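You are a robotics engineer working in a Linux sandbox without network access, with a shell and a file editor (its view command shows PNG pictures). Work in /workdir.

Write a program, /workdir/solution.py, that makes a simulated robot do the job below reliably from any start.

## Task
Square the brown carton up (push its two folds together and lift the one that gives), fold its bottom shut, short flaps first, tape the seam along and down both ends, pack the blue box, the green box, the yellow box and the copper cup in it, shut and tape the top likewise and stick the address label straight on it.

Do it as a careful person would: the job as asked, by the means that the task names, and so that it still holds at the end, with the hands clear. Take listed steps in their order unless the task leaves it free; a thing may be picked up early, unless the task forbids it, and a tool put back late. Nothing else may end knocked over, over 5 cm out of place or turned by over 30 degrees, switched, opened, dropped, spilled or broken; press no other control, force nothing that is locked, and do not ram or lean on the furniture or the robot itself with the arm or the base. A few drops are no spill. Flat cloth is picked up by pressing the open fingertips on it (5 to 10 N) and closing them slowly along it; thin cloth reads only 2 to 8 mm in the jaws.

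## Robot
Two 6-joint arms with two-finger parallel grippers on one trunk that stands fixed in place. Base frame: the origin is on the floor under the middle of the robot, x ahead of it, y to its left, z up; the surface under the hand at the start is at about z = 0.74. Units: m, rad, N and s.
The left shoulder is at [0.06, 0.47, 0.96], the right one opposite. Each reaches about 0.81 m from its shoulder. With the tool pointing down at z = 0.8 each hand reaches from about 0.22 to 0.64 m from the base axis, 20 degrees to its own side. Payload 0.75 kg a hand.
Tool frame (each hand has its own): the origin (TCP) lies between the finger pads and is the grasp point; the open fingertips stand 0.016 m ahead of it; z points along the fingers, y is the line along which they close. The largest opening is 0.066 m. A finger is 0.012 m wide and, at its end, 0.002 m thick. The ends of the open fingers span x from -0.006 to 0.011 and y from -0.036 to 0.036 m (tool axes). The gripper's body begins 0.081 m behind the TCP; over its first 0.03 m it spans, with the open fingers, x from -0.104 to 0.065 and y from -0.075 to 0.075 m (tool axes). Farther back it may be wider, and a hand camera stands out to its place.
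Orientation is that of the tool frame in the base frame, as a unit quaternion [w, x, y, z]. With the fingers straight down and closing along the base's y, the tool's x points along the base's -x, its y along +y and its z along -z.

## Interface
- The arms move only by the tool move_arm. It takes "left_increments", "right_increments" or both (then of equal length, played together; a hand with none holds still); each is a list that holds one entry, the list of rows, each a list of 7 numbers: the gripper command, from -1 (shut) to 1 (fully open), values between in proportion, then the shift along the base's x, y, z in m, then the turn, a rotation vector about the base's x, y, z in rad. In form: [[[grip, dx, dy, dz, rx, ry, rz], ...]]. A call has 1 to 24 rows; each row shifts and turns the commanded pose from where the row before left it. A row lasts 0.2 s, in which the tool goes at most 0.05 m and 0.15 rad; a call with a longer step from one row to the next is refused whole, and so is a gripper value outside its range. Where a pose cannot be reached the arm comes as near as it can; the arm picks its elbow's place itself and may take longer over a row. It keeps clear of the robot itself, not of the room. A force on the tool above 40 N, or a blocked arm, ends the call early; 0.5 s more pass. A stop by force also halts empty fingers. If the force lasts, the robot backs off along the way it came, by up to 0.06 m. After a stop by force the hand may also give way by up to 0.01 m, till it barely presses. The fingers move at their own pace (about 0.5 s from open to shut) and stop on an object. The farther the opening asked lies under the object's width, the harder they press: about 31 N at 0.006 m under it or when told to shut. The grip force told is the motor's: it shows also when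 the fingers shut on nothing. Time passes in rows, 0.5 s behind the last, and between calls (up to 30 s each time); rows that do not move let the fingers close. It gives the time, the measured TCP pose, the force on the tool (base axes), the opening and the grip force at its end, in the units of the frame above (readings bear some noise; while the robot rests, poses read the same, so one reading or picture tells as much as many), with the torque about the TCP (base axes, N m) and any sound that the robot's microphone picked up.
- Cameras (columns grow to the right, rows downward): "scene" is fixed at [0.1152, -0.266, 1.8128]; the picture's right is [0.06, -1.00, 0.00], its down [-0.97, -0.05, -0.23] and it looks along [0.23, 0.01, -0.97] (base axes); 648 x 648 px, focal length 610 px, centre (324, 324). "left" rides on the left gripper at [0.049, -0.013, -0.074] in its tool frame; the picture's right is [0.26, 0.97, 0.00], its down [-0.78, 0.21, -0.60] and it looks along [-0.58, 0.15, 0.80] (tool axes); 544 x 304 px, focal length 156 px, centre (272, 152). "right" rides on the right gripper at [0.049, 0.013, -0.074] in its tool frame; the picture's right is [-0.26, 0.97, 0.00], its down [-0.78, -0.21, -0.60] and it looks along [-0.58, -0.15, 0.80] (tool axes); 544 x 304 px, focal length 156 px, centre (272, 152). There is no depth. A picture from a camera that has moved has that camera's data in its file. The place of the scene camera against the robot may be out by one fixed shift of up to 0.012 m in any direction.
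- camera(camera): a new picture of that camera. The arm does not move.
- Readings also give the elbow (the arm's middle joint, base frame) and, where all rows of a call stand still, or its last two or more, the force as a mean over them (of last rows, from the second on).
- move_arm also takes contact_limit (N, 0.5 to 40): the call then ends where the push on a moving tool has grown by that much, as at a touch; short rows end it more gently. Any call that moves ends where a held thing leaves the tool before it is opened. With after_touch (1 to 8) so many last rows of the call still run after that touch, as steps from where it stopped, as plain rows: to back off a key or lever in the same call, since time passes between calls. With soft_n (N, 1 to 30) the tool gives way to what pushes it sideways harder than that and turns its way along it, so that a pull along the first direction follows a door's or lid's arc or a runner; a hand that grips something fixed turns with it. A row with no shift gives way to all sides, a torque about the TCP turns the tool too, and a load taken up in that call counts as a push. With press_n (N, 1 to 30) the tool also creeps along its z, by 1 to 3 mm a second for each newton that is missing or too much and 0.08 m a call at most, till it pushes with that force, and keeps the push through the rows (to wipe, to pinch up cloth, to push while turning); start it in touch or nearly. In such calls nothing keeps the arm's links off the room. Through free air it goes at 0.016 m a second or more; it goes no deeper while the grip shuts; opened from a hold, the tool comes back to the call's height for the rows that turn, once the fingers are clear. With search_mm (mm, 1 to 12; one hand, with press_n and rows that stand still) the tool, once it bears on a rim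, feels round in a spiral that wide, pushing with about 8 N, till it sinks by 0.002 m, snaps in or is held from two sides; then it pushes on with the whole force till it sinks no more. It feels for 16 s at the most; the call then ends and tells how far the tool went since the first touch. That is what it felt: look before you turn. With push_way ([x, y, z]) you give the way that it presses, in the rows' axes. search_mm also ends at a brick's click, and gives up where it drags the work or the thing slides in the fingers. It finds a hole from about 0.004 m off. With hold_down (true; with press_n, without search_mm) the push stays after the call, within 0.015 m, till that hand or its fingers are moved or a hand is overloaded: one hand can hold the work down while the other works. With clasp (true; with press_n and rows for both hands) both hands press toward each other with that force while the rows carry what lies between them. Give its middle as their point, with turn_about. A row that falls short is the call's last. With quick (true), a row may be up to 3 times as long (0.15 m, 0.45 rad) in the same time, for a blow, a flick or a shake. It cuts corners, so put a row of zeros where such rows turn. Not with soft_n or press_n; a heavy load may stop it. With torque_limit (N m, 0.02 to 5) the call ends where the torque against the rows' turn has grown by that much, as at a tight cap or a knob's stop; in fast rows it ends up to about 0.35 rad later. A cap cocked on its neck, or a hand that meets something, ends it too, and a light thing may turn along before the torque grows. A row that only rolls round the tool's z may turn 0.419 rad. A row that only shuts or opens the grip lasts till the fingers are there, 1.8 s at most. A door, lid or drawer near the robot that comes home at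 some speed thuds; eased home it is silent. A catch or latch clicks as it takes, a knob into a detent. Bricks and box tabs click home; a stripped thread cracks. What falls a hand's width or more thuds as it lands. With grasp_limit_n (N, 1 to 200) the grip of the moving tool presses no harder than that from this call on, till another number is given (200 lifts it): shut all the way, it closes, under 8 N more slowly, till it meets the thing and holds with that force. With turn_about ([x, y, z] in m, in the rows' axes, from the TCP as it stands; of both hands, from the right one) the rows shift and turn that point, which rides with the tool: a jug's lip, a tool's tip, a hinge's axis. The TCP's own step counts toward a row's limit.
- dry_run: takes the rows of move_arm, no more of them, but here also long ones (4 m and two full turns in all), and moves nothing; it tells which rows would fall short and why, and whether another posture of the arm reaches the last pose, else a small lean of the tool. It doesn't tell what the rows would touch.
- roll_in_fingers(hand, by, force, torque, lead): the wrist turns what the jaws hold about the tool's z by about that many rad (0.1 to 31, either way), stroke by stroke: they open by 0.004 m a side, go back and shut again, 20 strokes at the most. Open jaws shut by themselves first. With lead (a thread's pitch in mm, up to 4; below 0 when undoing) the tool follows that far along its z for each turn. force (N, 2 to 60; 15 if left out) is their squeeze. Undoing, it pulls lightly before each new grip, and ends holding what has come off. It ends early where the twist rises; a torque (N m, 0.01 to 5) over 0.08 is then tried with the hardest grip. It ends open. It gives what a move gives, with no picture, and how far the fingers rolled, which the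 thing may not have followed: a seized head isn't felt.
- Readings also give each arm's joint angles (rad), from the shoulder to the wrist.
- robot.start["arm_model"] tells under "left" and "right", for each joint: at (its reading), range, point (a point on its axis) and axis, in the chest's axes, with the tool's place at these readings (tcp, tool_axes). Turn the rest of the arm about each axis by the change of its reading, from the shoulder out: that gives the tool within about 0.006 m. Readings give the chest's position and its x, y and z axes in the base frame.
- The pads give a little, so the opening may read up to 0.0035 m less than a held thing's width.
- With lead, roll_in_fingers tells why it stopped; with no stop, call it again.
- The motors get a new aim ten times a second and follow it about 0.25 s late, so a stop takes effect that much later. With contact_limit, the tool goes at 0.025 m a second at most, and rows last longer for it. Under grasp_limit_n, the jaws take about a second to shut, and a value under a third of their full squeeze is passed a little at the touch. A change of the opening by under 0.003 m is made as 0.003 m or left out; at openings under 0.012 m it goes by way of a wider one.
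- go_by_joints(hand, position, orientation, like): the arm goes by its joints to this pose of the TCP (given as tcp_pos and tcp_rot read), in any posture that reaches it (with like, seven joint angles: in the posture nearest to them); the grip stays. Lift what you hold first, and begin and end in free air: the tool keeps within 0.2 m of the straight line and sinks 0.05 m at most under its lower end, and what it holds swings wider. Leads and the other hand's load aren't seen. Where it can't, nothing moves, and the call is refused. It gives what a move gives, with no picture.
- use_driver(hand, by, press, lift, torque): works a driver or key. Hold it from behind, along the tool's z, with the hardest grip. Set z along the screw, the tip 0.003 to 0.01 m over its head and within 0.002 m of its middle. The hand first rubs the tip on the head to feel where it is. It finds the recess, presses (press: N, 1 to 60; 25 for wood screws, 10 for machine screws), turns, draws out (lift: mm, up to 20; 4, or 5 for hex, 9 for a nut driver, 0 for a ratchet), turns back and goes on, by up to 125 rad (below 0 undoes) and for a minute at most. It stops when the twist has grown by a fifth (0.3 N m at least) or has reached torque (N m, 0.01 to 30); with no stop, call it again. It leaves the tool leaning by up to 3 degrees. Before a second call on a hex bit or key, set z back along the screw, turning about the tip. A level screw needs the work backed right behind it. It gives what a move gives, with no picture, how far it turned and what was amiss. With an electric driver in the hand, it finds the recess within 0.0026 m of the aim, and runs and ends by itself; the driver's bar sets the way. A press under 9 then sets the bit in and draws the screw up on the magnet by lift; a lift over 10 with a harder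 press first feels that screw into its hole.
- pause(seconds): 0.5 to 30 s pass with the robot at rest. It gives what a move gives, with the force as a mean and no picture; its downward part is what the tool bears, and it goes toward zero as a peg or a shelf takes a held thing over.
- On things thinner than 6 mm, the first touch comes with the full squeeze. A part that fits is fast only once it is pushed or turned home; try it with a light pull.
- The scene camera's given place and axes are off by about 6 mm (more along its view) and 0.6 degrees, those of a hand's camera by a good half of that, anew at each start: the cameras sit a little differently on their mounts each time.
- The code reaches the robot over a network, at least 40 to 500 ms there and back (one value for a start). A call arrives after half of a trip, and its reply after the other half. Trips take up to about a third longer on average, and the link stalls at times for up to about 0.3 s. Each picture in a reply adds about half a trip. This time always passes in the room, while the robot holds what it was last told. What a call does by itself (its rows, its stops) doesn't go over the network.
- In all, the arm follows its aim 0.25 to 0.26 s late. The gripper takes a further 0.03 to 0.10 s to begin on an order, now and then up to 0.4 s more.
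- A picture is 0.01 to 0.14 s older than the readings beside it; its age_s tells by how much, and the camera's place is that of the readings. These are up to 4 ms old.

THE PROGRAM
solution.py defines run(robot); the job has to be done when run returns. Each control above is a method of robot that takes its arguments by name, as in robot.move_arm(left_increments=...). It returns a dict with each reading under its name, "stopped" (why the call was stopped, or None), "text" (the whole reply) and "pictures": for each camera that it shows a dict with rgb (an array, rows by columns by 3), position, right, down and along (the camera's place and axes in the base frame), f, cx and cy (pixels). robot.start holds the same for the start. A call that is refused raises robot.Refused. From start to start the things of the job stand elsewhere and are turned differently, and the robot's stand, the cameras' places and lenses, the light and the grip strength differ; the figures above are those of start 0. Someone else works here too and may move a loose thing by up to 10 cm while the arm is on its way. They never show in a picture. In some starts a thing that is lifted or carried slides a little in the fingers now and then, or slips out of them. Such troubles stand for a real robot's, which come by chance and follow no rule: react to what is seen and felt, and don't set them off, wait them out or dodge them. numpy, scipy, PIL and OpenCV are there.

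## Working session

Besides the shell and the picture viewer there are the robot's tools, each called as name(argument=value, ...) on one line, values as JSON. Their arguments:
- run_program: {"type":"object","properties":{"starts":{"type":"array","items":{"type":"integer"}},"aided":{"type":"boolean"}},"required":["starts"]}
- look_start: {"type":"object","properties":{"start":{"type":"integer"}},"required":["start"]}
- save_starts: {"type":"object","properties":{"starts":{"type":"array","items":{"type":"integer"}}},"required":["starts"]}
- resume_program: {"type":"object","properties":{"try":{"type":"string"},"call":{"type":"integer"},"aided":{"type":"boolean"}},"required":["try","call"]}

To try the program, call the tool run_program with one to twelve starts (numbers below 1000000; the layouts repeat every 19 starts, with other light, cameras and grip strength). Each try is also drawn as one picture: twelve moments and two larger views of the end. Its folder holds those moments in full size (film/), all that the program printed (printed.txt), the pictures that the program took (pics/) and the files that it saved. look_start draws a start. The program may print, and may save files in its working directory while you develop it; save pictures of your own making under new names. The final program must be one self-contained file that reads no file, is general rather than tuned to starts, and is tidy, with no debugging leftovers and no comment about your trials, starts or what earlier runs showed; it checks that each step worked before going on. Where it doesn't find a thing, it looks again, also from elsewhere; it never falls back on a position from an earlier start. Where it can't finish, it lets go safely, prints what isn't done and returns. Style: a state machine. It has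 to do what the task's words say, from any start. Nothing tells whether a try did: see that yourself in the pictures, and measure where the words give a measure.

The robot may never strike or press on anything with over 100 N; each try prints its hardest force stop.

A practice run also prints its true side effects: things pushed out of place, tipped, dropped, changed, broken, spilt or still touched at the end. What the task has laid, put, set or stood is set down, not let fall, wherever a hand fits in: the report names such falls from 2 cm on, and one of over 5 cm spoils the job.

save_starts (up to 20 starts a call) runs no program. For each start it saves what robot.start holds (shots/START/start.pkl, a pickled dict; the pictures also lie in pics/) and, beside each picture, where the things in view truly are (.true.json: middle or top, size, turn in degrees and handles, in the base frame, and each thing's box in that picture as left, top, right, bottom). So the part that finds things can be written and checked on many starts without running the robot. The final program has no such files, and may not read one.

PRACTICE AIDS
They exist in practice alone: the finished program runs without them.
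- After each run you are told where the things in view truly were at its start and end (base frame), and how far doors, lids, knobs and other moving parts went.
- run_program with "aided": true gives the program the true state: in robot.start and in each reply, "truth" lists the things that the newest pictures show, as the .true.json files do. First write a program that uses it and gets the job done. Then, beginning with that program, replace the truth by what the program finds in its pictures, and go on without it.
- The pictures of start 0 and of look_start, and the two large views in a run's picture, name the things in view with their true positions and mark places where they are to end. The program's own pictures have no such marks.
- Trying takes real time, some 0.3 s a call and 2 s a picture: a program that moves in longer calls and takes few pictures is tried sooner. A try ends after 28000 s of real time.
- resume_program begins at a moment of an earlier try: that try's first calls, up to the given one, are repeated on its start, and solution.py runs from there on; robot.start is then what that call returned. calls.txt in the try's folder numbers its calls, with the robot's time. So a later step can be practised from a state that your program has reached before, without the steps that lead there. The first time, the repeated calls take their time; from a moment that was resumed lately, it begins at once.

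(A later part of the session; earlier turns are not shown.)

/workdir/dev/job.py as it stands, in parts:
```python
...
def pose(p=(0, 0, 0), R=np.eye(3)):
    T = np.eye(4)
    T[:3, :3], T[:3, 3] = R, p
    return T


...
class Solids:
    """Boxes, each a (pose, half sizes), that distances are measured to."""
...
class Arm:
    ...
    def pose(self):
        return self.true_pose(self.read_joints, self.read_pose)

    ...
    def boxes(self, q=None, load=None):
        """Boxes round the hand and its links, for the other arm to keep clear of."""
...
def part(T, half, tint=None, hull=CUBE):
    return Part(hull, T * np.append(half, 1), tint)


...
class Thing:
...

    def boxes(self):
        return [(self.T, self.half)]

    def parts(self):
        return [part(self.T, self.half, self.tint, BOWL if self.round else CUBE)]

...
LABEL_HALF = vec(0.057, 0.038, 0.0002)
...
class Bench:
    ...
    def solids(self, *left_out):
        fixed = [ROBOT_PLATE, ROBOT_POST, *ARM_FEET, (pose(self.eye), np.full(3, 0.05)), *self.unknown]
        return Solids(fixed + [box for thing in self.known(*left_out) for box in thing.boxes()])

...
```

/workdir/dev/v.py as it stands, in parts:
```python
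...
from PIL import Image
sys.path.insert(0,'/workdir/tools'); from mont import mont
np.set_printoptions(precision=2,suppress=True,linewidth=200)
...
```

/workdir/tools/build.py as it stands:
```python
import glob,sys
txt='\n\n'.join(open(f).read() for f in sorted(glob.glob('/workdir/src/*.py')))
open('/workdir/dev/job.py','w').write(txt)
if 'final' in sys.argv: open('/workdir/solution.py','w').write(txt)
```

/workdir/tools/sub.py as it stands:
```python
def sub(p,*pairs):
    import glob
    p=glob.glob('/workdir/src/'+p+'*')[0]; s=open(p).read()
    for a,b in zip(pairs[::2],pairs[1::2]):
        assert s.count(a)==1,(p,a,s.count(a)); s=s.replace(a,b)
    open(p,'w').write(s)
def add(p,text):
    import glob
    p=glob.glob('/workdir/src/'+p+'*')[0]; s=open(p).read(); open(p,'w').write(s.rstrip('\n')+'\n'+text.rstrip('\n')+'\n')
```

```bash
cd /workdir; cat src/50_bench.py src/65_taping.py
```

```text
# ---------------------------------------------------------------- knowing the table

HOMES = [vec(swing, pitch, bend, 0, math.pi - pitch - bend, 0)
         for swing, pitch, bend in ((-0.6, -0.6, 1.9), (-0.6, -0.7, 2.25), (-1.2, -0.7, 2.25), (-1.8, -0.7, 2.25))]
JOINT_SPREAD = rad([1.5, 1, 1, 4, 2, 3])
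BEFORE_LOOKING = [(pose((0.5, 0, TABLE)), (0.5, 0.8, 0.09)), (pose((0.75, -0.2, 0.87), turn(Y * 0.3)), (0.14, 0.3, 0.2))]


def choose_home(arm, eye):
    """The joint angles at which the idle arm hides the least of the table from the scene camera."""
    points = np.mgrid[0.25:0.62:0.04, -0.45:0.33:0.04, 0.75:0.91:0.15].reshape(3, -1).T
    return min(HOMES, key=lambda q: np.any([entry(part(*box), eye, points) < 1 for box in arm.boxes(q)], 0).mean().round(2))


class Bench:
    """The things on the table, and the cameras that keep track of them."""

    def __init__(self, body):
        self.body = body
        self.cameras = {arm: Camera(arm) for arm in (None, *body.arms)}
        self.carton, self.feeder, self.gun, self.leaflet = Carton(angle=FLAT), Feeder(), Gun(), Leaflet()
        self.items, self.label = make_items(), Thing("label", 2 * LABEL_HALF, WHITE)
        self.area = self.near_edge = self.spots = None
        self.unknown = BEFORE_LOOKING
        self.eye = np.array(body.robot.start["pictures"]["scene"]["position"])
        for arm in body.arms:
            arm.home = choose_home(arm, self.eye)

    @property
    def all(self):
        return [self.carton, self.feeder, self.gun, *self.items, self.leaflet]

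    def known(self, *left_out):
        return [thing for thing in self.all if thing.T is not None and thing not in left_out]

    def solids(self, *left_out):
        fixed = [ROBOT_PLATE, ROBOT_POST, *ARM_FEET, (pose(self.eye), np.full(3, 0.05)), *self.unknown]
        return Solids(fixed + [box for thing in self.known(*left_out) for box in thing.boxes()])

    def park(self, *arms):
        for arm in arms or self.body.arms:
            if not arm.parked:
                self.body.travel(arm, arm.home + arm.offsets, self.solids())

    def look(self, arm=None):
        """A view from the scene camera or from that of an arm."""
        camera = self.cameras[arm]
        picture = self.body.call("camera", camera=camera.name)["pictures"][camera.name]
        screens = [box for other in self.body.arms if other is not arm for box in other.boxes(load=NO_LOAD)]
        return View(camera, picture, [ROBOT_PLATE] + screens)

    def agreement(self, thing, view):
        return view.agreement(thing, [piece for other in self.known(thing) for piece in other.parts()])

    def refine(self, thing, view, *knobs):
        """Fit the thing to the view; True if it is then seen where it is thought to be."""
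        adjust([view], [thing], [table_knob(thing), *knobs], self.known(thing))
        share, count = self.agreement(thing, view)
        return share > 0.55 and count > 12

    def search(self, thing, view, within=np.inf):
        """Look for the thing in the view, within some distance of where it was; if it is not there, its pose is kept."""
        before = thing.T
        thing.T = pose((0.4, -0.1, TABLE)) if before is None else before
        area = self.area & (np.linalg.norm((GRID - thing.T[:3, 3])[..., :2], axis=-1) < within)
        others = self.known(thing) if thing is self.leaflet else self.known(self.carton, *self.items) if thing in self.items else []
        fixed = [piece for other in others for piece in other.parts()]
        for _ in range(2):
            match = view.search(thing, thing.guesses(*thing.T[:2, 3]), area, fixed)
        if match > thing.least_match and (thing is self.leaflet or self.refine(thing, view)):
            return True
        thing.T = before
        return False

    def locate(self, thing, view, within=np.inf):
        """Bring the thing's pose up to date; False if the view does not show it."""
        before = thing.T
        if self.refine(thing, view):
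            return True
        thing.T = before
        return self.search(thing, view, within)

    def look_closely(self, arm, thing):
        """Bring the thing's pose up to date with the camera of the hand that is over it. If that does not show it,
        the scene camera has to look again, and is then believed."""
        before = thing.T
        thing.missed = not self.locate(thing, self.look(arm), 0.13) and not thing.missed
        if thing.missed or np.linalg.norm((thing.T - before)[:3, 3]) > 0.012:
            raise Setback(f"the {thing.name} is not where it was")

    def refresh(self):
        """Get the arms out of sight and bring all that the scene camera shows up to date."""
        self.park()
        view, carton = self.look(), self.carton
        if not self.fit_carton(view):
            raise Setback("the carton is not to be seen")
        for thing in self.known(carton, self.leaflet):
            share, count = self.agreement(thing, view)
            if share < 0.5 and count > 25:
                self.locate(thing, view)
        return view

    def glance(self):
        """Fit the carton anew while a hand is on it; it is then known to be near where it was."""
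        carton, kept = self.carton, copy.deepcopy(vars(self.carton))
        if not self.refine(carton, self.look(), *self.carton_knobs()):
            vars(carton).update(kept)

    def confirm(self, thing):
        """Before a hand touches the thing: make sure that nobody has moved it."""
        share, count = self.agreement(thing, self.look())
        if share < 0.45 and count > 25:
            raise Setback(f"the {thing.name} is not where it was")

    def fit_best(self, view, guesses, favour):
        """Fit the carton from each guess and keep the best fit, the first by some favour; tells how well it agrees.
        A fit counts less if the carton would have turned far by itself, or have its walls pushed through each other."""
        carton, fits, known = self.carton, [], self.carton.last_move or [self.carton.T]
        for guess in guesses:
            vars(carton).update(vars(guess))
            for _ in range(2):
                self.refine(carton, view, *self.carton_knobs())
            doubt = 0.1 * min(abs(turn_between(T, carton.T)) for T in known) - min(carton.angle, 0)
            fits.append((self.agreement(carton, view)[0] + (0 if fits else favour), doubt, carton.as_if()))
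            if fits[-1][0] - doubt > 0.9:
                break
        share, _, best = max(fits, key=lambda fit: fit[0] - fit[1])
        vars(carton).update(vars(best))
        return share

    def fit_flaps(self):
        """Find out how far the upper long flaps are shut; False, and nothing is changed, if no angles agree with the view."""
        before, angles = self.carton.as_if(), itertools.product(rad([90, 55, 25, 0]), repeat=2)
        found = self.fit_best(self.look(), [before.with_flaps(True, *pair) for pair in angles], 0.1) > 0.65
        if not found:
            vars(self.carton).update(vars(before))
        return found

    def carton_knobs(self):
        carton = self.carton
        loose = [key for key in FLAPS if carton.angle > rad(20) and carton.long[key] != SQUARE]
        return [flap_knob(carton.long, key, 0.05) for key in loose] + [number_knob(carton, "angle", 0.2 * (not carton.rigid), carton.angle)]

    def fit_carton(self, view):
        """Fit place and, while the tube can still shear, angle of the carton: from where it was, else from anywhere,
        else with its flaps otherwise. It rests on the face that it was on before or after its last move."""
        before = self.carton.as_if()

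        def searched(model, angles):
            for angle, T in itertools.product([model.angle, *rad([] if model.rigid else angles)], model.last_move or [model.T]):
                guess = model.as_if(T, angle)
                view.search(guess, guess.guesses(*T[:2, 3]), self.area, [])
                yield guess

        refolded = (guess for short, long in rad([(0, 0), (90, 0), (90, 55), (90, 90)])
                    for guess in searched(before.with_flaps(False, short, short).with_flaps(True, long, long), [] if long else [70, 110]))
        found = (self.fit_best(view, itertools.chain([before.as_if()], searched(before, [90, 70, 50, 30, 15, 110, 2])), 0.1) > 0.7
                 or before.angle > rad(60) and self.fit_best(view, refolded, 0) > 0.75)
        if found:
            self.carton.last_move = ()
        else:
            vars(self.carton).update(vars(before))
        return found

    def seen_near(self, T):
        """The pose in which the carton is seen while it is being rolled through T."""
        carton = self.carton.as_if(T)
        adjust([self.look()], [carton], [pose_knob(carton, "T", T, (0.01, 0.02, 0.02, 0.3, 0.03, 0.1))], self.known(self.carton), (20, 12, 6, 3))
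        return carton.T

    def find_table(self, view):
        """The cells that belong to the table, and where its near edge is."""
        bright = cv2.morphologyEx(np.uint8(view.on_table(view.mask(WHITE)) > 0.5), cv2.MORPH_OPEN, np.ones((5, 5)))
        self.near_edge = GRID_X[np.argmax(bright[:, (GRID_Y > -0.4) & (GRID_Y < 0.3)].mean(1) > 0.2)]
        self.area = (GRID[..., 0] > self.near_edge - 0.02) & (GRID[..., 0] < 0.75) & (GRID[..., 1] < 0.45)

    def find_spots(self, views):
        """The spots at which an item stands safely on the table, whose left edge is found by the views' votes."""
        rows = (GRID_X > self.near_edge + 0.03) & (GRID_X < 0.6)
        bright = sum(view.on_table(view.mask(WHITE))[rows].sum(0) for view in views)
        seen = sum(view.on_table(1 - view.mask(DARK))[rows].sum(0) for view in views)
        left_edge = GRID_Y[(GRID_Y > 0.25) & (bright <= 0.45 * seen)].min(initial=GRID_Y[-1])
        spots = GRID[::6, ::6].reshape(-1, 3)
        x, y = spots[:, :2].T
        self.spots = spots[(x > self.near_edge + 0.06) & (x < 0.56) & (y > -0.16) & (y < min(left_edge - 0.055, 0.36))]

    def peek(self, arm, target, facing=Z):
        """Look at a point of a surface that faces some way with a hand's camera, from a place chosen by chance."""
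        solids = self.solids()
        for _ in range(1000):
            way = heading(bearing(target - arm.shoulder) + CHANCE.uniform(-1.6, 1.6))
            R = leaning(way, CHANCE.uniform(0, 0.9)) @ turn(Z * CHANCE.uniform(-1.5, 1.5))
            sight = R @ unit(vec(-0.3, 0, 1))
            T = pose(target + sight * CHANCE.uniform(0.14, 0.26) / min(sight[2], -0.5), R)
            seen_from = unit((T @ self.cameras[arm].mount)[:3, 3] - target) if facing is not Z else Z
            choice = seen_from @ facing > 0.45 and arm.choose(T[None, None], np.zeros(1), solids, FULL_OPENING)
            if choice and choice.score > 0.6:
                try:
                    self.body.travel(arm, choice.joints[0], solids)
                except Setback:
                    continue
                self.body.grip(arm, FULL_OPENING)
                return self.look(arm)
        raise Setback(f"the {arm.side} camera has no place to look from")

    def arm_knobs(self, arm):
        return [number_knob(arm, "offsets", JOINT_SPREAD, np.zeros(6)),
                pose_knob(arm, "base", arm.read_base, [0.004] * 3 + [0.003, 0.003, 0], arm.read_base)]

    def camera_knob(self, arm):
        camera = self.cameras[arm]
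        if arm is None:
            return pose_knob(camera, "mount", camera.given, [0.01] * 3 + [0.01] * 3, camera.given)
        return pose_knob(camera, "mount", pose(FINGERTIP), [0.0002] * 3 + [0.005] * 3)

    def survey(self):
        """Find all things, and learn from many views of them how arms and cameras differ from their readings."""
        body = self.body
        self.park()
        scene = self.look()
        self.find_table(scene)
        for thing in self.all:
            self.search(thing, scene)
        if self.carton.T is None:
            raise Setback("the carton is not to be seen")
        self.unknown = BEFORE_LOOKING[:1 if self.leaflet.T is not None else 2]
        left_fold, right_fold = apply(self.carton.T, [(-0.11, -HALF_WIDTH, 0), (0.26, -HALF_WIDTH, 0)])
        targets = {body.right: [(left_fold + right_fold) / 2] * 7 + [right_fold - Y * 0.08] * 3,
                   body.left: [left_fold] * 7 + [left_fold + Y * 0.18] * 3}
        views = [scene]
        for arm, points in targets.items():
            mine = []
            for point in points:
                mine.append(self.peek(arm, point))
                if len(mine) <= 3:
                    adjust(mine[-1:], [Fingers(arm)], [pose_knob(self.cameras[arm], "mount", pose(), [0.003] * 3 + [0] * 3)])
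            self.park(arm)
            adjust(mine, [self.carton], self.arm_knobs(arm), reaches=(40, 25, 15, 8))
            views += mine
        if self.agreement(self.carton, self.look())[0] < 0.55:
            raise Setback("the carton was moved")
        self.calibrate(views, (8, 5))
        for thing in self.all:
            if thing.T is None and not any(self.search(thing, view) for view in views[::-1]) and thing is not self.leaflet:
                raise Setback(f"the {thing.name} is not to be seen")
        self.calibrate(views, (5, 3, 3))
        if np.median([self.agreement(self.carton, view)[0] for view in views]) < 0.7:
            raise Setback("the cameras do not agree")
        self.search(self.leaflet, scene)
        self.find_table(scene)
        self.find_spots([view for view in views if view.camera.arm is not body.right])
        self.unknown = []
        body.rebase(*body.arms)

    def calibrate(self, views, reaches):
        things = self.known(self.leaflet)
        knobs = [knob for arm in self.body.arms for knob in self.arm_knobs(arm)]
        adjust(views, things, knobs + [self.camera_knob(arm) for arm in self.cameras] + [table_knob(thing) for thing in things],
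               reaches=reaches)
# ---------------------------------------------------------------- taping

GUN_GRIP = pose((-0.092, HANDLE[1], 0.006), axes(-Z, x=X))
GUN_PIVOT = vec(0.003, 0, 0.013)
GUN_NOSE = vec(0.1535, 0, -0.029)
GUN_OPENING, BRACE_OPENING = 0.05, 0.03
# The gun swings nose down between the fingers, by this much when it is right for taping.
GUN_SWING = rad(46)
GUN_BALLS = np.array([(x, HANDLE[1], 0, 0.016) for x in (-0.14, -0.11, -0.08, -0.05)]
                     + [(*ROLL + heading(angle) * 0.026, 0.034) for angle in rad(range(0, 360, 45))]
                     + [(0.11, -0.03, 0, 0.03)] + [(*ROLLER + Z * z, 0.015) for z in (-0.015, 0.015)])
# Places of the roller: along the seam, over it, and how far the gun leans the way it goes.
WALL_LEAN, END_LEAN, TAB = -25, 72, 0.04
ON_WALL, ON_TOP = HALF_LENGTH + 0.012, CARD / 2 + 0.012
UP_THE_WALL = [(ON_WALL + 0.015, 0.05, -10), (ON_WALL, -TAB - 0.008, WALL_LEAN), (ON_WALL, -0.004, WALL_LEAN)]
ONTO_THE_TOP = (ON_WALL + 0.006, 0.035, -22)
ALONG_THE_TOP = [(along, ON_TOP, -5) for along in np.linspace(0.106, -0.094, 8)]
OVER_THE_END = [(-0.11, 0.035, 20), (-ON_WALL - 0.01, 0.028, END_LEAN), (-ON_WALL - 0.01, 0.012, END_LEAN)]
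DOWN_THE_WALL = [(-ON_WALL, 0.003, END_LEAN), (-ON_WALL, -TAB - 0.015, END_LEAN - 7)]
CUT_OFF = [(-ON_WALL - 0.025, -0.035, 45), (-ON_WALL - 0.045, 0.055, 20), (-0.1, 0.08, 0)]
# The roller's push; how far it may stray from its aim; its aims beside the seam, should the tape not take.
ROLLING, OFF_SEAM, ASIDES = 8, 0.008, (0.009, -0.009, 0)


def gun_in_hand(swing):
    return swung(np.linalg.inv(GUN_GRIP), GUN_PIVOT, -Y * swing)


ANY_HOLD = [gun_in_hand(swing) for swing in rad(range(30, 111, 10))]


def gun_balls(hold):
    return np.column_stack([apply(hold, GUN_BALLS[:, :3]), GUN_BALLS[:, 3]])


def roller_pose(frame, hold, along, height, lean):
    """The tool pose that has the roller at a place in the seam's frame."""
    R = turn(-Y * rad(lean)) @ axes(-Y, x=-Z)
    return frame @ pose(vec(along, 0, height) - R @ ROLLER, R) @ np.linalg.inv(hold)


def plan_gun(arm, gun, solids):
    """How the hand takes the gun by its handle and raises it, its nose on the table till it hangs."""
    paths, costs = [], []
    for skew, share, lean in itertools.product(rad([0, 5, -5, 10, -10, 15, -15]), (0, 0.2, 0.4, 0.7), rad([0, 8, 16])):
        T, path = swung(gun.T, apply(gun.T, GUN_GRIP[:3, 3]), Z * skew), []
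        for rise in rad([0, 5, 15, 30, 44]):
            tool = swung(T @ GUN_GRIP, apply(T, GUN_NOSE), T[:3, 1] * rise)
            path.append(swung(tool, tool[:3, 3], T[:3, 1] * (max(lean - rise / 2, 0) - rise * (1 + share))))
        paths.append([moved(path[0], Z * 0.07), *path, moved(path[-1], Z * 0.13 - T[:3, 0] * 0.02)])
        costs.append(2 * abs(skew) + 0.3 * share + 0.5 * lean)
    return arm.choose(paths, np.array(costs), solids, GUN_OPENING, ways=(False,))


def plan_taping(body, carton, solids, lenient=False):
    """The way of the gun, and how the left hand braces the carton from the side while the gun passes."""
    frame, hold, paths, costs = carton.seam_frame, gun_in_hand(GUN_SWING), [], []
    path = [roller_pose(frame, hold, *place) for place in (
        *UP_THE_WALL, ONTO_THE_TOP, *ALONG_THE_TOP, *OVER_THE_END, DOWN_THE_WALL[0], (-ON_WALL, -TAB, END_LEAN), *CUT_OFF)]
    taping = body.right.choose([path], 0, solids, 2 * HANDLE_HALF[1], ways=(False,), load=gun_balls(hold))
    if taping is None and not lenient:
        return {body.right: None}
    passing = Solids(box for q in body.right.inverse(np.array(path[8:]), False)[0] for box in body.right.boxes(q, gun_balls(hold)))
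    for along, skew, tilt in itertools.product((-0.06, -0.035, -0.01), rad([-45, -55, -65]), rad([55, 68])):
        down = frame @ tips_at(vec(along, 0.06, 0.006), leaning(heading(skew), tilt))
        paths.append([moved(down, Z * 0.04), down])
        costs.append(0.2 * (tilt - rad(55)) + 2 * abs(along + 0.035))
    return {body.right: taping, body.left: body.left.choose(paths, np.array(costs), solids + passing.boxes, BRACE_OPENING)}


def swing_of(hold):
    return math.atan2(hold[2, 0], hold[0, 0])


def holds_gun(arm):
    return -0.005 < arm.width - 2 * HANDLE_HALF[1] < 0.01


def gun_knob(gun, arm):
    return pose_knob(gun, "T", arm.pose, (0.008, 0.002, 0.008, 0.05, 0.15, 0.05))


def watch_gun(bench, guesses=(), view=None):
    """How the gun sits in the right hand, as its camera shows."""
    arm, gun, fits = bench.body.right, Gun(), []
    if not holds_gun(arm):
        raise Setback("the tape gun is not between the fingers")
    view = view or bench.look(arm)
    for guess in list(guesses) or [bench.gun.hold]:
        gun.T = arm.pose @ guess
        adjust([view], [gun], [gun_knob(gun, arm)], reaches=(16, 8, 4, 3))
        fits.append((view.agreement(gun, [])[0], np.linalg.inv(arm.pose) @ gun.T))
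    share, hold = max(fits, key=lambda fit: fit[0])
    if share < 0.4:
        raise Setback("the tape gun is not seen in the hand")
    bench.gun.hold, arm.load = hold, gun_balls(hold)
    return hold


def take_gun(bench):
    body, arm, gun = bench.body, bench.body.right, bench.gun
    for looked in (False, True):
        choice = plan_gun(arm, gun, bench.solids(gun))
        if choice is None:
            raise Setback("the tape gun is out of reach")
        body.reach(arm, choice, GUN_OPENING, bench.solids())
        if not looked and not bench.locate(gun, bench.look(arm)):
            raise Setback("the tape gun is not where it was")
    body.go({arm: moved(choice.poses[1], Z * 0.035)}, fix=2, within=0.002)
    body.go({arm: choice.poses[1]}, pace=0.012, fix=2, within=0.002)
    body.grip(arm, 0)
    if not holds_gun(arm):
        raise Setback("the tape gun is not between the fingers")
    gun.home, gun.T, arm.load = gun.T if gun.home is None else gun.home, None, gun_balls(gun_in_hand(rad(75)))
    body.go({arm: list(choice.poses[2:])}, pace=0.015)
    watch_gun(bench, ANY_HOLD)


def set_swing(bench):
    """Turn the gun between the fingers to the angle for taping: the hand tilts while the carton's near wall holds the nose back."""
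    body, arm = bench.body, bench.body.right

    def beside_wall(swing, gap, height):
        hold = swung(bench.gun.hold, GUN_PIVOT, Y * (swing_of(bench.gun.hold) - swing))
        return roller_pose(bench.carton.seam_frame @ pose(Y * (GUN_NOSE[2] - HALF_WIDTH - gap)), hold, 0.06, height, 0)

    body.travel(arm, arm.inverse(beside_wall(rad(70), 0.04, 0.04), False)[0], bench.solids(), gently=True)
    swing = swing_of(watch_gun(bench, ANY_HOLD))
    bench.glance()
    body.go({arm: [beside_wall(swing, 0.03, 0.03), beside_wall(swing, 0.015, -0.025)]}, pace=0.01, spin=0.05, fix=1, within=0.003)
    wanted = GUN_SWING
    for _ in range(3):
        body.go({arm: beside_wall(wanted, 0, -0.025)}, pace=0.006, spin=0.04, fix=1, within=0.003)
        swing = swing_of(watch_gun(bench, ANY_HOLD))
        if swing < GUN_SWING + rad(3):
            break
        wanted -= min(swing - GUN_SWING, rad(6))
    body.go({arm: [beside_wall(swing, 0.02, -0.02), beside_wall(swing, 0.025, 0.05)]}, pace=0.01, spin=0.05)


def lay_gun(bench):
    """Lay the gun back where it was."""
    body, arm, gun = bench.body, bench.body.right, Gun()
    gun.T = bench.gun.home
    choice = plan_gun(arm, gun, bench.solids())
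    if choice is None:
        raise Setback("the tape gun's place is out of reach")
    body.travel(arm, choice.joints[-1], bench.solids(), gently=True)
    for _ in range(4):
        nose = (arm.pose @ watch_gun(bench, ANY_HOLD))[:3, 0]
        steep = math.atan2(-nose[2], nose @ gun.T[:3, 0])
        if steep < rad(78):
            break
        body.go({arm: swung(arm.aim, arm.tip, gun.T[:3, 1] * (rad(72) - steep))}, spin=0.04)
    for T in choice.poses[-2:0:-1]:
        body.move({arm: T}, pace=0.012, fix=1, within=0.004)
    bench.gun.T, arm.load = gun.T, NO_LOAD
    body.grip(arm, GUN_OPENING)
    body.go({arm: choice.poses[0]}, fix=1, within=0.005)


def tape_shows(view, carton, line):
    """For the points of a line in the seam's frame, whether the stronger colour of the tape is seen there."""
    points = line + np.array([-0.055, -0.008, 0.008, 0.055])[:, None, None] * Y
    colour = sample(view.hsv[..., 1], view.project(apply(carton.seam_frame, points)))
    return colour[1:3].mean(0) > np.median(colour[[0, 3]]) + 0.06


def seam_is_taped(view, carton):
    return carton.shut and tape_shows(view, carton, np.linspace((-0.104, 0, 0), (0.104, 0, 0), 27)).mean() > 0.9


def tab_length(bench, arm):
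    """How far the tape reaches down the end wall that is on the side of this arm."""
    frame, end = bench.carton.seam_frame, X * arm.sign
    view = bench.peek(arm, apply(frame, end * HALF_LENGTH - Z * 0.03), frame[:3, :3] @ end)
    bench.park(arm)
    depths = np.arange(0.008, 0.06, 0.002)
    shows = tape_shows(view, bench.carton, end * HALF_LENGTH - depths[:, None] * Z)
    return depths[0] + 0.002 * np.count_nonzero(np.cumsum(~shows) < 3)


class Strip:
    """One strip of tape, up one end wall, along the seam and down the other, laid while the left hand holds the flaps.
    The tape sticks where the roller presses on the seam, which is heard as a rip; between two such places it may span 5 cm."""

    def __init__(self, bench):
        self.bench, self.body, self.arm = bench, bench.body, bench.body.right
        self.frame = self.stray = None
        self.asides, self.aside = itertools.cycle(ASIDES), 0.0
        self.twist, self.misses = rad(9), 0

    def look(self):
        """Find the carton and the gun anew, in the same views: both give way under the roller's push."""
        bench, arm, gun = self.bench, self.arm, Gun()
        views = [bench.look(), bench.look(self.body.left), bench.look(arm)]
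        gun.T = arm.pose @ watch_gun(bench, view=views[-1])
        knobs = [pose_knob(view, "error", pose(), [0.002] * 3 + [0.01] * 3) for view in views[1:]]
        adjust(views, [gun, bench.carton], knobs + [gun_knob(gun, arm), table_knob(bench.carton), *bench.carton_knobs()], reaches=(10, 6, 4, 3))
        self.frame, bench.gun.hold = bench.carton.seam_frame, np.linalg.inv(arm.pose) @ gun.T
        self.stray = apply(np.linalg.inv(self.frame) @ gun.T, ROLLER)[1] - self.aside

    def at(self, place, shift=np.zeros(3)):
        return moved(roller_pose(self.frame @ pose(Y * self.aside), self.bench.gun.hold, *place), shift)

    def rips(self):
        heard, self.body.heard = self.body.heard, []
        if "snap" in heard:
            raise Setback("the tape has parted")
        return heard.count("rip")

    def try_aside(self):
        self.aside, self.misses = next(self.asides), self.misses + 1
        if self.misses > 2 * len(ASIDES):
            raise Setback("the tape does not take")

    def press(self, way, goals, wait):
        if not self.body.press(self.arm, way, ROLLING, goals, wait=wait, hold_down=True):
            raise Setback("the tape gun met something")

    def lift(self, way):
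        self.body.go({self.arm: moved(self.arm.aim, -way * 0.018)}, pace=0.006, fix=1, within=0.005)
        self.look()

    def land(self, way, place):
        """Set the roller down. If it jumps off the seam as it lands, the next attempt allows for that."""
        shift = -way * 0.008
        for attempts_left in (2, 1, 0):
            self.body.go({self.arm: self.at(place, shift)}, pace=0.005, spin=0.05, fix=2, within=0.002)
            self.press(way, [], 8)
            self.look()
            if abs(self.stray) < OFF_SEAM or not attempts_left or "snap" in self.body.heard:
                return
            shift = shift - self.frame[:3, 1] * np.clip(self.stray, -0.012, 0.012)
            self.lift(way)

    def roll(self, places):
        """Roll on along the top. Where the tape has not run for two stretches, go back and aim a little aside."""
        here = stuck = 0
        while here + 1 < len(places):
            if here - stuck > 1:
                self.try_aside()
                here, self.stray = stuck, np.inf
            if abs(self.stray) > OFF_SEAM:
                self.lift(-Z)
                self.land(-Z, places[here])
            here += 1
            self.press(-Z, [self.at(places[here])], 2)
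            self.look()
            stuck = here if self.rips() else stuck

    def twist_on(self, place):
        """The gun is too springy sideways to be pushed on the wall by a shift; the hand twists it on. True at a rip."""
        T = self.at(place)
        for twist in np.arange(self.twist, self.twist + rad(10), rad(1.5)):
            self.body.go({self.arm: swung(T, T[:3, 3], self.frame[:3, 1] * min(twist, rad(20)))}, pace=0.004, spin=0.03)
            self.body.call("pause", seconds=0.5)
            if self.rips():
                self.twist = twist + rad(1.5)
                return True
        return False

    def up_the_wall(self):
        body, arm = self.body, self.arm
        self.look()
        body.travel(arm, arm.inverse(self.at(UP_THE_WALL[0]), False)[0], self.bench.solids(), gently=True)
        self.look()
        body.heard, touching = [], False
        for place in UP_THE_WALL[1:]:
            while not (touching and self.twist_on(place)):
                if touching:
                    self.try_aside()
                body.go({arm: self.at(place, self.frame[:3, 0] * 0.012)}, pace=0.008, spin=0.05, fix=1, within=0.003)
                self.look()
                body.go({arm: self.at(place, self.frame[:3, 0] * 0.006)}, pace=0.005, fix=2, within=0.002)
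                touching = True
        body.go({arm: self.at(ONTO_THE_TOP)}, pace=0.004, spin=0.04, fix=1, within=0.004)

    def along_the_top(self):
        body, left = self.body, self.body.left
        self.look()
        self.land(-Z, ALONG_THE_TOP[0])
        self.roll(ALONG_THE_TOP[:4])
        brace = plan_taping(body, self.bench.carton, self.bench.solids(self.bench.carton), lenient=True)[left]
        if brace is None:
            raise Setback("the left hand cannot brace the carton")
        body.go({left: moved(left.aim, Z * 0.05)}, pace=0.01)
        left.opening = BRACE_OPENING
        body.go({left: brace.poses[0]}, fix=1, within=0.003)
        body.go({left: brace.poses[1]}, pace=0.01, fix=2, within=0.002)
        body.press(left, -Z, HOLDING_DOWN, wait=10, hold_down=True)
        self.look()
        self.roll(ALONG_THE_TOP[3:])

    def down_the_wall(self):
        body, arm = self.body, self.arm
        body.go({arm: moved(arm.aim, Z * 0.035)}, pace=0.008)
        body.go({arm: [self.at(place) for place in OVER_THE_END[:2]]}, pace=0.006, spin=0.05, fix=1, within=0.003)
        self.look()
        body.go({arm: self.at(OVER_THE_END[2])}, pace=0.006, fix=2, within=0.002)
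        self.rips()
        self.land(self.frame[:3, 0], DOWN_THE_WALL[0])
        if "snap" not in body.heard:
            self.press(self.frame[:3, 0], [self.at(DOWN_THE_WALL[1])], 2)

    def cut(self):
        """Draw the gun away till the tape parts on its blade."""
        body, arm = self.body, self.arm
        body.go({arm: [self.at(place) for place in CUT_OFF]}, pace=0.006, spin=0.05)
        if "snap" not in body.heard:
            body.move({arm: moved(arm.aim, Z * 0.06)}, pace=0.008)
        body.go({body.left: moved(body.left.aim, Z * 0.05)}, pace=0.01)
```

```bash
cd /workdir; cat src/80_label.py src/55_items.py
```

```text
# ---------------------------------------------------------------- labelling

# The fingertips hold the label this far from its middle; it goes on the top this far from the seam, towards the front.
LABEL_HELD, LABEL_ASIDE = 0.044, 0.028
LABEL_OPENING, LETTING_GO = 0.03, 0.012
LABEL_DROOP = rad(14)


def label_place(carton):
    """Where the label is to lie; its x points to the end that the left hand holds."""
    frame = carton.seam_frame
    return moved(frame @ pose(Z * CARD / 2, turn(Z * math.pi)), carton.T[:3, 1] * -LABEL_ASIDE)


def laying_path(place, grip):
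    """The label's far end touches first; the hand comes down on an arc round it, lets go and draws back."""
    length = LABEL_HALF[0] + LABEL_HELD
    shifts = [Z * height - X * 0.55 * min(height, 0.06) ** 2 / length for height in (0.1, 0.06, 0.04, 0.02, 0.006)]
    return [place @ moved(grip, shift) for shift in shifts + [(0, 0, 0.01), (0.03, 0, 0.012), (0.06, 0, 0.06)]]


def plan_label(arm, feeder, carton, solids):
    """How the hand takes the label off the feeder by its end, and how it lays it on the carton."""
    grips, costs = [], []
    for tilt, skew, flip in itertools.product(rad([26, 33, 40]), rad([0, 15, -15, 30, -30]), (1, -1)):
        grips.append(tips_at(X * LABEL_HELD, turn(-Y * tilt) @ turn(Z * skew) @ axes(-X, y=flip * Z)))
        costs.append(tilt - rad(26) + 0.5 * abs(skew))
    shifts = (0.04, 0, 0.04), (0.035, 0, 0), (0, 0, 0), (0.02, 0, 0.03), (0.04, 0, 0.14)
    taking = np.array([[feeder.label @ moved(grip, shift) for shift in shifts] for grip in grips])
    laying = np.array([laying_path(label_place(carton), grip) for grip in grips])
    costs = np.where(arm.hand_gap(laying, Solids(carton.boxes()), 0).min(1) > 0.002, costs, np.inf)
    plans = []
    for way in (False, True):
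        scores = np.minimum(*(arm.rate(paths, solids, LABEL_OPENING, (way,))[0] for paths in (taking, laying))) - costs
        i = np.argmax(scores)
        plans.append([arm.choose(paths[i:i + 1], costs[i], solids, LABEL_OPENING, (way,)) for paths in (taking, laying)])
    return max(plans, key=least_score)


def plan_dab(arm, point, solids, opening):
    """How the fingertips come down on a point, side by side across the label."""
    paths, costs = [], []
    for way, tilt in itertools.product((0, math.pi), rad([0, 12, -12, 24, -24])):
        paths.append([point @ tips_at(Z * height, leaning(heading(way), tilt)) for height in (0.025, 0.006)])
        costs.append(abs(tilt))
    return arm.choose(paths, np.array(costs), solids, opening, ways=(False,))


def dab(body, arm, choice, **options):
    body.go({arm: choice.poses[1]}, pace=0.01, fix=2, within=0.002)
    body.press(arm, -Z, 8, wait=8, **options)


def take_label(bench, taking):
    body, arm = bench.body, bench.body.left
    body.reach(arm, taking, LABEL_OPENING, bench.solids())
    for T in taking.poses[1:3]:
        body.go({arm: T}, pace=0.008, fix=3)
    body.grip(arm, 0)
    body.go({arm: list(taking.poses[3:])}, pace=0.008)
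    arm.load = np.array([(0, 0, 0.06, 0.04)])


def watch_label(bench, grip):
    """The grip as the scene camera shows it: the label hangs from the fingers, and is thought of as bent level."""
    arm, label = bench.body.left, bench.label
    level = arm.pose @ np.linalg.inv(grip)
    label.T = swung(level, arm.tip, level[:3, 1] * -(math.acos(abs(grip[2, 1])) + LABEL_DROOP))
    view = bench.look()
    adjust([view], [label], [pose_knob(label, "T", pose(arm.tip, level[:3, :3]), (0.003, 0.004, 0.001, 0.02, 0.1, 0.15))])
    if view.agreement(label, [])[0] < 0.3:
        raise Setback("the label is not seen in the hand")
    normal = label.T[:3, 2]
    return np.linalg.inv(swung(label.T, arm.tip, unit(np.cross(normal, Z)) * math.acos(normal[2]))) @ arm.pose


def lay_label(bench, laying):
    """The left hand lays the label down, and the right holds it there while the left lets go."""
    body, place = bench.body, label_place(bench.carton)
    left, right = body.arms
    body.travel(left, laying.joints[0], bench.solids(), gently=True)
    body.go({left: laying.poses[0]}, fix=2)
    path = laying_path(place, watch_label(bench, np.linalg.inv(place) @ moved(laying.poses[5], Z * -0.01)))
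    left.load = NO_LOAD
    for T in path[:5]:
        body.go({left: T}, pace=0.006, fix=2)
    holding = plan_dab(right, place @ pose(X * -0.04), bench.solids(bench.carton) + left.boxes(), 0)
    if holding:
        body.reach(right, holding, 0, bench.solids())
        dab(body, right, holding, hold_down=True)
    left.opening = LETTING_GO
    body.go({left: [path[5], path[5], path[5], path[6]]}, pace=0.004)
    body.go({left: path[7]}, pace=0.01, fix=1, within=0.005)
    if holding:
        body.go({right: holding.poses[0]}, fix=1, within=0.005)


def press_label(bench):
    """Dab the label down all over; wiping would drag the carton along."""
    body, arm, carton = bench.body, bench.body.right, bench.carton
    on_carton = np.linalg.inv(carton.T) @ bench.label.T
    for i, (opening, along) in enumerate(itertools.product((0.016, 0.054), np.linspace(-0.047, 0.047, 6))):
        if i % 3 == 2:
            bench.glance()
        choice = plan_dab(arm, carton.T @ on_carton @ pose(X * along), bench.solids(carton), opening)
        if choice is None:
            raise Setback("the label is out of reach")
        if np.abs(choice.joints[0] - arm.joints).max() > 0.5 or arm.opening != opening:
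            body.reach(arm, choice, opening, bench.solids())
        body.go({arm: choice.poses[0]})
        dab(body, arm, choice)
        body.go({arm: choice.poses[0]})
# ---------------------------------------------------------------- picking and placing

# Items that are in the way go to the left; from one arm to the other they go by way of the middle.
STORE, HANDOVER = vec(0.34, 0.27, 0), vec(0.36, 0.04, 0)
ITEM_SPACING = 0.036
WORK_AREA = (planar(0.45, -0.25, 0), vec(0.3, 0.25, 0.05))


def azimuths(item):
    return rad(np.arange(0, 360, 20)) if item.round else (0, math.pi)


def any_grips(item):
    """Tool poses in the item's frame that take it by its middle, and their costs."""
    grips, costs = [], []
    askew = rad([(0, 0)] if item.round else [(0, 0), (10, 0), (-10, 0), (0, 15), (0, -15), (0, 25), (0, -25)])
    for azimuth, tilt, (roll, skew), flip in itertools.product(azimuths(item), rad([0, 15, 30, 45, 55]), askew, (0, math.pi)):
        if 2 * item.half[1] / math.cos(skew) + 0.012 * abs(skew) > FULL_OPENING - 0.01:
            continue
        way = heading(azimuth)
        height = max(item.half[2] - 0.02, 0.008 + 0.007 * math.sin(tilt) + 0.03 * abs(roll) - item.half[2])
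        grip = tips_at(way * 0.008 * math.sin(tilt) + Z * height, turn(way * roll) @ leaning(way, tilt) @ turn(Z * flip))
        grips.append(planar(0, 0, skew, 0) @ grip)
        costs.append(0.3 * tilt + 2 * abs(roll) + 1.2 * abs(skew))
    return np.array(grips), np.array(costs)


def as_held(item, grip):
    """A box that is taken askew turns square between the closing fingers."""
    return grip if item.round else planar(0, 0, -wrap(bearing(grip[:3, 1]) - SQUARE, math.pi), 0) @ grip


def open_for(item):
    return min(2 * item.half[1] + 0.024, FULL_OPENING)


def descents(down):
    """For each tool pose, the path that comes down to it."""
    above = down.copy()
    above[:, :3, 3] += Z * 0.05 - down[:, :3, 2] * 0.02
    return np.stack([above, down], 1)


def load_balls(item, grip):
    """The item as balls in the frame of the tool that holds it."""
    radius = np.linalg.norm(item.half[1:])
    centres = np.linspace(-1, 1, 3)[:, None] * X * max(item.half[0] - radius / 2, 0)
    return np.column_stack([apply(np.linalg.inv(grip), centres), np.full(3, radius)])


def check_hold(arm, item):
    if abs(arm.width - 2 * item.half[1]) > 0.008:
        raise Setback(f"the {item.name} is not between the fingers")


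def take(bench, arm, item, grip, way):
    """Go over the item, look at it once more, grip it and lift it."""
    body, solids = bench.body, bench.solids(item)
    bench.park(body.other(arm))
    choice = arm.choose(descents(item.T @ grip[None]), 0, solids, open_for(item), (way,))
    if choice is None:
        raise Setback(f"the {item.name} is out of reach")
    body.reach(arm, choice, open_for(item), solids + item.boxes())
    bench.look_closely(arm, item)
    down = item.T @ grip
    body.go({arm: moved(down, Z * 0.026 - down[:3, 2] * 0.005)}, fix=2, within=0.0015)
    body.go({arm: down}, pace=0.01, fix=2, within=0.0015)
    body.grip(arm, 0)
    check_hold(arm, item)
    arm.held = item, as_held(item, grip)
    arm.load = load_balls(*arm.held)
    body.go({arm: moved(down, Z * 0.06)}, pace=0.015, fix=1, within=0.005)
    check_hold(arm, item)


def set_down(body, arm, item, down):
    """Lower the held item to the tool pose down and open the fingers."""
    check_hold(arm, item)
    body.move({arm: moved(down, Z * 0.006)}, pace=0.01, fix=2, within=0.0015)
    body.move({arm: down}, pace=0.003, fix=1, within=0.0015)
    arm.load, arm.held = NO_LOAD, None
    body.grip(arm, min(2 * item.half[1] + 0.012, FULL_OPENING))


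def free_places(bench, item, near, zone=()):
    """Poses for the item with room all round it, the nearest to a point first."""
    solids = bench.solids(item) + zone
    spots = bench.spots[solids.distance(bench.spots + Z * 0.01) > item.half[1] + ITEM_SPACING]
    for x, y, _ in sorted(spots, key=lambda spot: np.linalg.norm(flat(spot - near))):
        for yaw in rad([0, 60, 120, 30, 90, 150] if not item.round else [0, 90]):
            T = item.at(x, y, yaw)
            if solids.gap([(T, item.half)]) > ITEM_SPACING:
                yield T
                yield T @ pose(R=turn(Z * math.pi))


def plan_transfer(bench, item, goals):
    """The arm, the grip and the way down with which the item gets to the first of the goals that it can."""
    solids, (grips, costs) = bench.solids(item), any_grips(item)
    worth = {(arm, way): arm.rate(descents(item.T @ grips), solids, open_for(item), (way,))[0] - costs
             for way in (False, True) for arm in bench.body.arms}
    held = np.array([as_held(item, grip) for grip in grips])
    for goal in itertools.islice(goals, 400 * any(np.isfinite(scores).any() for scores in worth.values())):
        for (arm, way), scores in worth.items():
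            able = np.flatnonzero(np.isfinite(scores) & (scores > scores.max() - 0.3))
            choice = len(able) and arm.choose(descents(goal @ held[able]), scores.max() - scores[able], solids, open_for(item), (way,))
            if choice and choice.score > 0.5:
                return arm, grips[able[choice.index]], choice
    return None


def deliver(bench, arm, choice):
    body, (item, grip) = bench.body, arm.held
    body.travel(arm, choice.joints[0], bench.solids(item), gently=True)
    item.T = choice.poses[1] @ np.linalg.inv(grip)
    set_down(body, arm, item, choice.poses[1])
    body.go({arm: choice.poses[0]}, fix=1, within=0.005)


def let_go(bench, arm, keep=False):
    """Get the hand clear. An item that it holds is set down at a free place; with keep, the fingers stay shut."""
    body = bench.body
    body.rebase(arm)
    if arm.held and abs(arm.width - 2 * arm.held[0].half[1]) > 0.008:
        arm.held = None
    if not keep and not arm.held:
        arm.load = NO_LOAD
        body.grip(arm, min(arm.width + 0.012, FULL_OPENING))
    if not arm.parked:
        body.back_off(arm)
    if arm.held:
        item, grip = arm.held
        choice = next(filter(None, (arm.choose(descents(T @ grip[None]), 0, bench.solids(item), open_for(item), (arm.flipped,))
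                                    for T in free_places(bench, item, item.T[:3, 3]))), None)
        if choice is None:
            raise Setback(f"there is no place for the {item.name}")
        deliver(bench, arm, choice)


def transfer(bench, item, goals):
    """Carry the item to one of the goals, or else nearer to where both arms can get at it; False if it cannot be moved."""
    def from_handover(T):
        return np.linalg.norm(flat(T[:3, 3] - HANDOVER))

    nearer = (T for T in free_places(bench, item, HANDOVER) if from_handover(T) < from_handover(item.T) - 0.03)
    plan = plan_transfer(bench, item, goals) or plan_transfer(bench, item, nearer)
    if plan:
        arm, grip, choice = plan
        take(bench, arm, item, grip, choice.joints[0, 4] < 0)
        deliver(bench, arm, choice)
    return bool(plan)


def store_one(bench, items, zone):
    """Move one of the items to the side, out of the zone; False if none of them can be moved."""
    return any(transfer(bench, item, free_places(bench, item, STORE, zone)) for item in sorted(items, key=lambda item: -item.T[1, 3]))


def slide_path(thing, goal):
    return [thing.T, *between(thing.T, goal, steps(thing.T, goal, 0.03, 0.15))]


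def slide(bench, arm, thing, goal, opening=FULL_OPENING):
    """Press the open fingertips on the thing's upper side and draw it to the goal; False if the arm cannot."""
    body, paths, costs = bench.body, [], []
    for azimuth, tilt in itertools.product(rad(np.arange(0, 360, 15)), rad([0, 20, 40, 55])):
        R = leaning(heading(azimuth), tilt)
        grip = np.linalg.inv(thing.T) @ tips_at(apply(thing.T, thing.top) + Z * 0.006 * math.sin(tilt), R)
        if thing is bench.carton or abs(grip[1, 1]) * opening / 2 < thing.half[1] - 0.007:
            path = [T @ grip for T in slide_path(thing, goal)]
            paths.append([moved(path[0], Z * 0.05), *path, moved(path[-1], Z * 0.05)])
            costs.append(0.3 * tilt)
    choice = arm.choose(paths, np.array(costs), bench.solids(thing), opening) if paths else None
    if choice is None:
        return False
    bench.park(body.other(arm))
    body.reach(arm, choice, opening, bench.solids())
    bench.confirm(thing)
    body.go({arm: moved(choice.poses[1], Z * 0.003)}, pace=0.01, fix=2, within=0.0015)
    body.press(arm, -Z, 9, choice.poses[2:-1], pace=0.008)
    for _ in range(2):
        body.press(arm, -Z, 9, [choice.poses[-2]], wait=1, pace=0.008)
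    thing.T = goal
    body.go({arm: moved(arm.aim, Z * (choice.poses[-1] - arm.aim)[2, 3])}, fix=1, within=0.005)
    return True


def within_reach(bench, item):
    """Whether a hand could take the item, were the other loose things out of its way."""
    solids, (grips, costs) = bench.solids(bench.carton, *bench.items), any_grips(item)
    return item.round or any(arm.choose(descents(item.T @ grips), costs, solids, open_for(item)) for arm in bench.body.arms)


def draw_nearer(bench, item):
    """Slide a box that cannot be gripped to where it can; False if there is no such way."""
    solids, (grips, costs) = bench.solids(item), any_grips(item)
    for far, way, spin in itertools.product((0.03, 0.06, 0.09), rad([180, 210, 150, 240, 120]), rad([0, -30, 30, -60, 60])):
        goal = moved(item.T @ pose(R=turn(Z * spin)), heading(way) * far)
        if solids.gap([(T, item.half) for T in slide_path(item, goal)[1:]]) > 0.006:
            for arm in bench.body.arms:
                choice = arm.choose(descents(goal @ grips), costs, solids, open_for(item))
                if choice and choice.score > 0.6 and slide(bench, arm, item, goal, 0.045):
                    return True
    return False


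def make_room(bench, item, zone):
    """For an item that no hand can get at: move a neighbour away, or else the item itself."""
    around = [(item.T, item.half + 0.03)]
    neighbours = [other for other in bench.items if other is not item and Solids(around).gap(other.boxes()) < 0.03]
    if not store_one(bench, neighbours, zone + around) and (item.round or not draw_nearer(bench, item)):
        raise Setback(f"there is no way to move the {item.name}")


def items_in(bench, zone):
    return [item for item in bench.items if Solids(zone).gap(item.boxes()) < 0.014]


def clear_one(bench, zone):
    """Take a step towards having no item in the zone; False if there is none."""
    inside = items_in(bench, zone)
    if inside and not store_one(bench, inside, zone):
        make_room(bench, inside[0], zone)
    return bool(inside)
```

```bash
cd /workdir; cat /tmp/sq2.py; echo ------; cat /tmp/sq3.py; echo -----; cat tools/sm; ls runs | tail -12 2>/dev/null || ls
```

```text
import pickle,time,sys
from v import *
import job as J
L=pickle.load(open('/workdir/dev/layouts.pkl','rb'))
for s in map(int,sys.argv[1:]):
    w=L[s]; t=time.time(); C=w.carton; p=squaring_place(w,w.solids(C,*w.items))
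    print(s,cd(C),'->',p and (mm(p.place[:2,3]),round(deg(bearing(p.place[:3,0]))),p.place is C.T,p.overbent,'%.2f %.2f'%(p.fence.score,p.lifter.score)),'%.0fs'%(time.time()-t),flush=True)
------
from v import *
import pickle
w=pickle.load(open('dev/layouts.pkl','rb'))[7]; b=w.body; C=w.carton; S=w.solids(C,*w.items); desc(w); out=[]
for x,y,yaw in itertools.product(np.arange(.325,.42,.015),np.arange(-.27,-.17,.01),(-98,-93,-86,-79,-72)):
    c=C.as_if(resting(x,y,rad(yaw),ON_FRONT),FLAT); g0=min(S.gap(c.as_if(angle=rad(a)).boxes()) for a in(2,24,42))
    if g0<.004: continue
    A=max([a for a in(95,105,110,115,120,125,130,135) if S.gap(c.as_if(angle=rad(a)).boxes())>.008],default=0)
    if A<95: continue
    best=(-9,)
    for aside in(0,-.035):
        fr=table_frame(c)@pose(Y*aside); l=plan_lifter(b.right,c,fr,A,S); f=l and plan_fence(b.left,c,fr,S)
        if f: best=max(best,(f.score+3*abs(aside),l.score,aside))
    if best[0]>-.3: out.append((A,round(best[0],2),round(best[1],2),best[2],mm([x,y]),yaw,mm([g0])))
for o in sorted(out,reverse=True)[:14]: print(*o)
-----
#!/bin/bash
# summary of the last N runs
for d in $(ls -d /workdir/runs/*|tail -${1:-1}); do echo "== $(basename $d)"; awk '/^[0-9]+ [a-z_]+$/{s=$2; if(s!=p)printf "%s:%s ",s,$1; p=s} /SETBACK|Error|recover failed|END|real |  ! |refused/{print "\n" substr($0,1,170); p=""} /heard.*(thud|crack|tear|clatter)/{print "\n" substr($0,1,90)}' $d/log.txt | grep -v '^$'; done
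158_start80
159_start87
160_start87
161_start80
162_start102
162_start104
162_start106
162_start108
162_start111
162_start112
162_start113
162_start95
```

```bash
cd /workdir; cp -r src /tmp/src_ctx18; cat > /tmp/e1.py <<'EOF'
import sys; sys.path.insert(0,'/workdir/tools')
from sub import *
sub('40', '''    def parts(self):
        return [part(self.T @ pose((-0.004, 0, 0))''', '''    def boxes(self):
        return [(self.T, self.half), (self.label, LABEL_HALF)]

    def parts(self):
        return [part(self.T @ pose((-0.004, 0, 0))''')
sub('80', '''    grips, costs = [], []
    for tilt, skew, flip''', '''    grips, costs, solids = [], [], Solids(box for box in solids.boxes if box[1] is not LABEL_HALF)
    for tilt, skew, flip''')
EOF
python3 /tmp/e1.py; python3 tools/build.py; cat tools/py; (tools/py /tmp/sq2.py 7; tools/py /tmp/sq3.py) 2>&1 | tail -30
```

```text
#!/bin/bash
PYTHONPATH=/workdir/dev:$PYTHONPATH exec python3 "$@"
7 (378,-188;-98;way90;a2) -> None 45s
cart(378,-188;-98) labe(435,39;-146) tape(452,-546;-20) gree(524,226;71) yell(277,112;-110) blue(615,-47;-94) copp(335,193;165) leaf(680,-254;0) edge 228
95 0.16 0.51 -0.035 340,-220 -72 5
```

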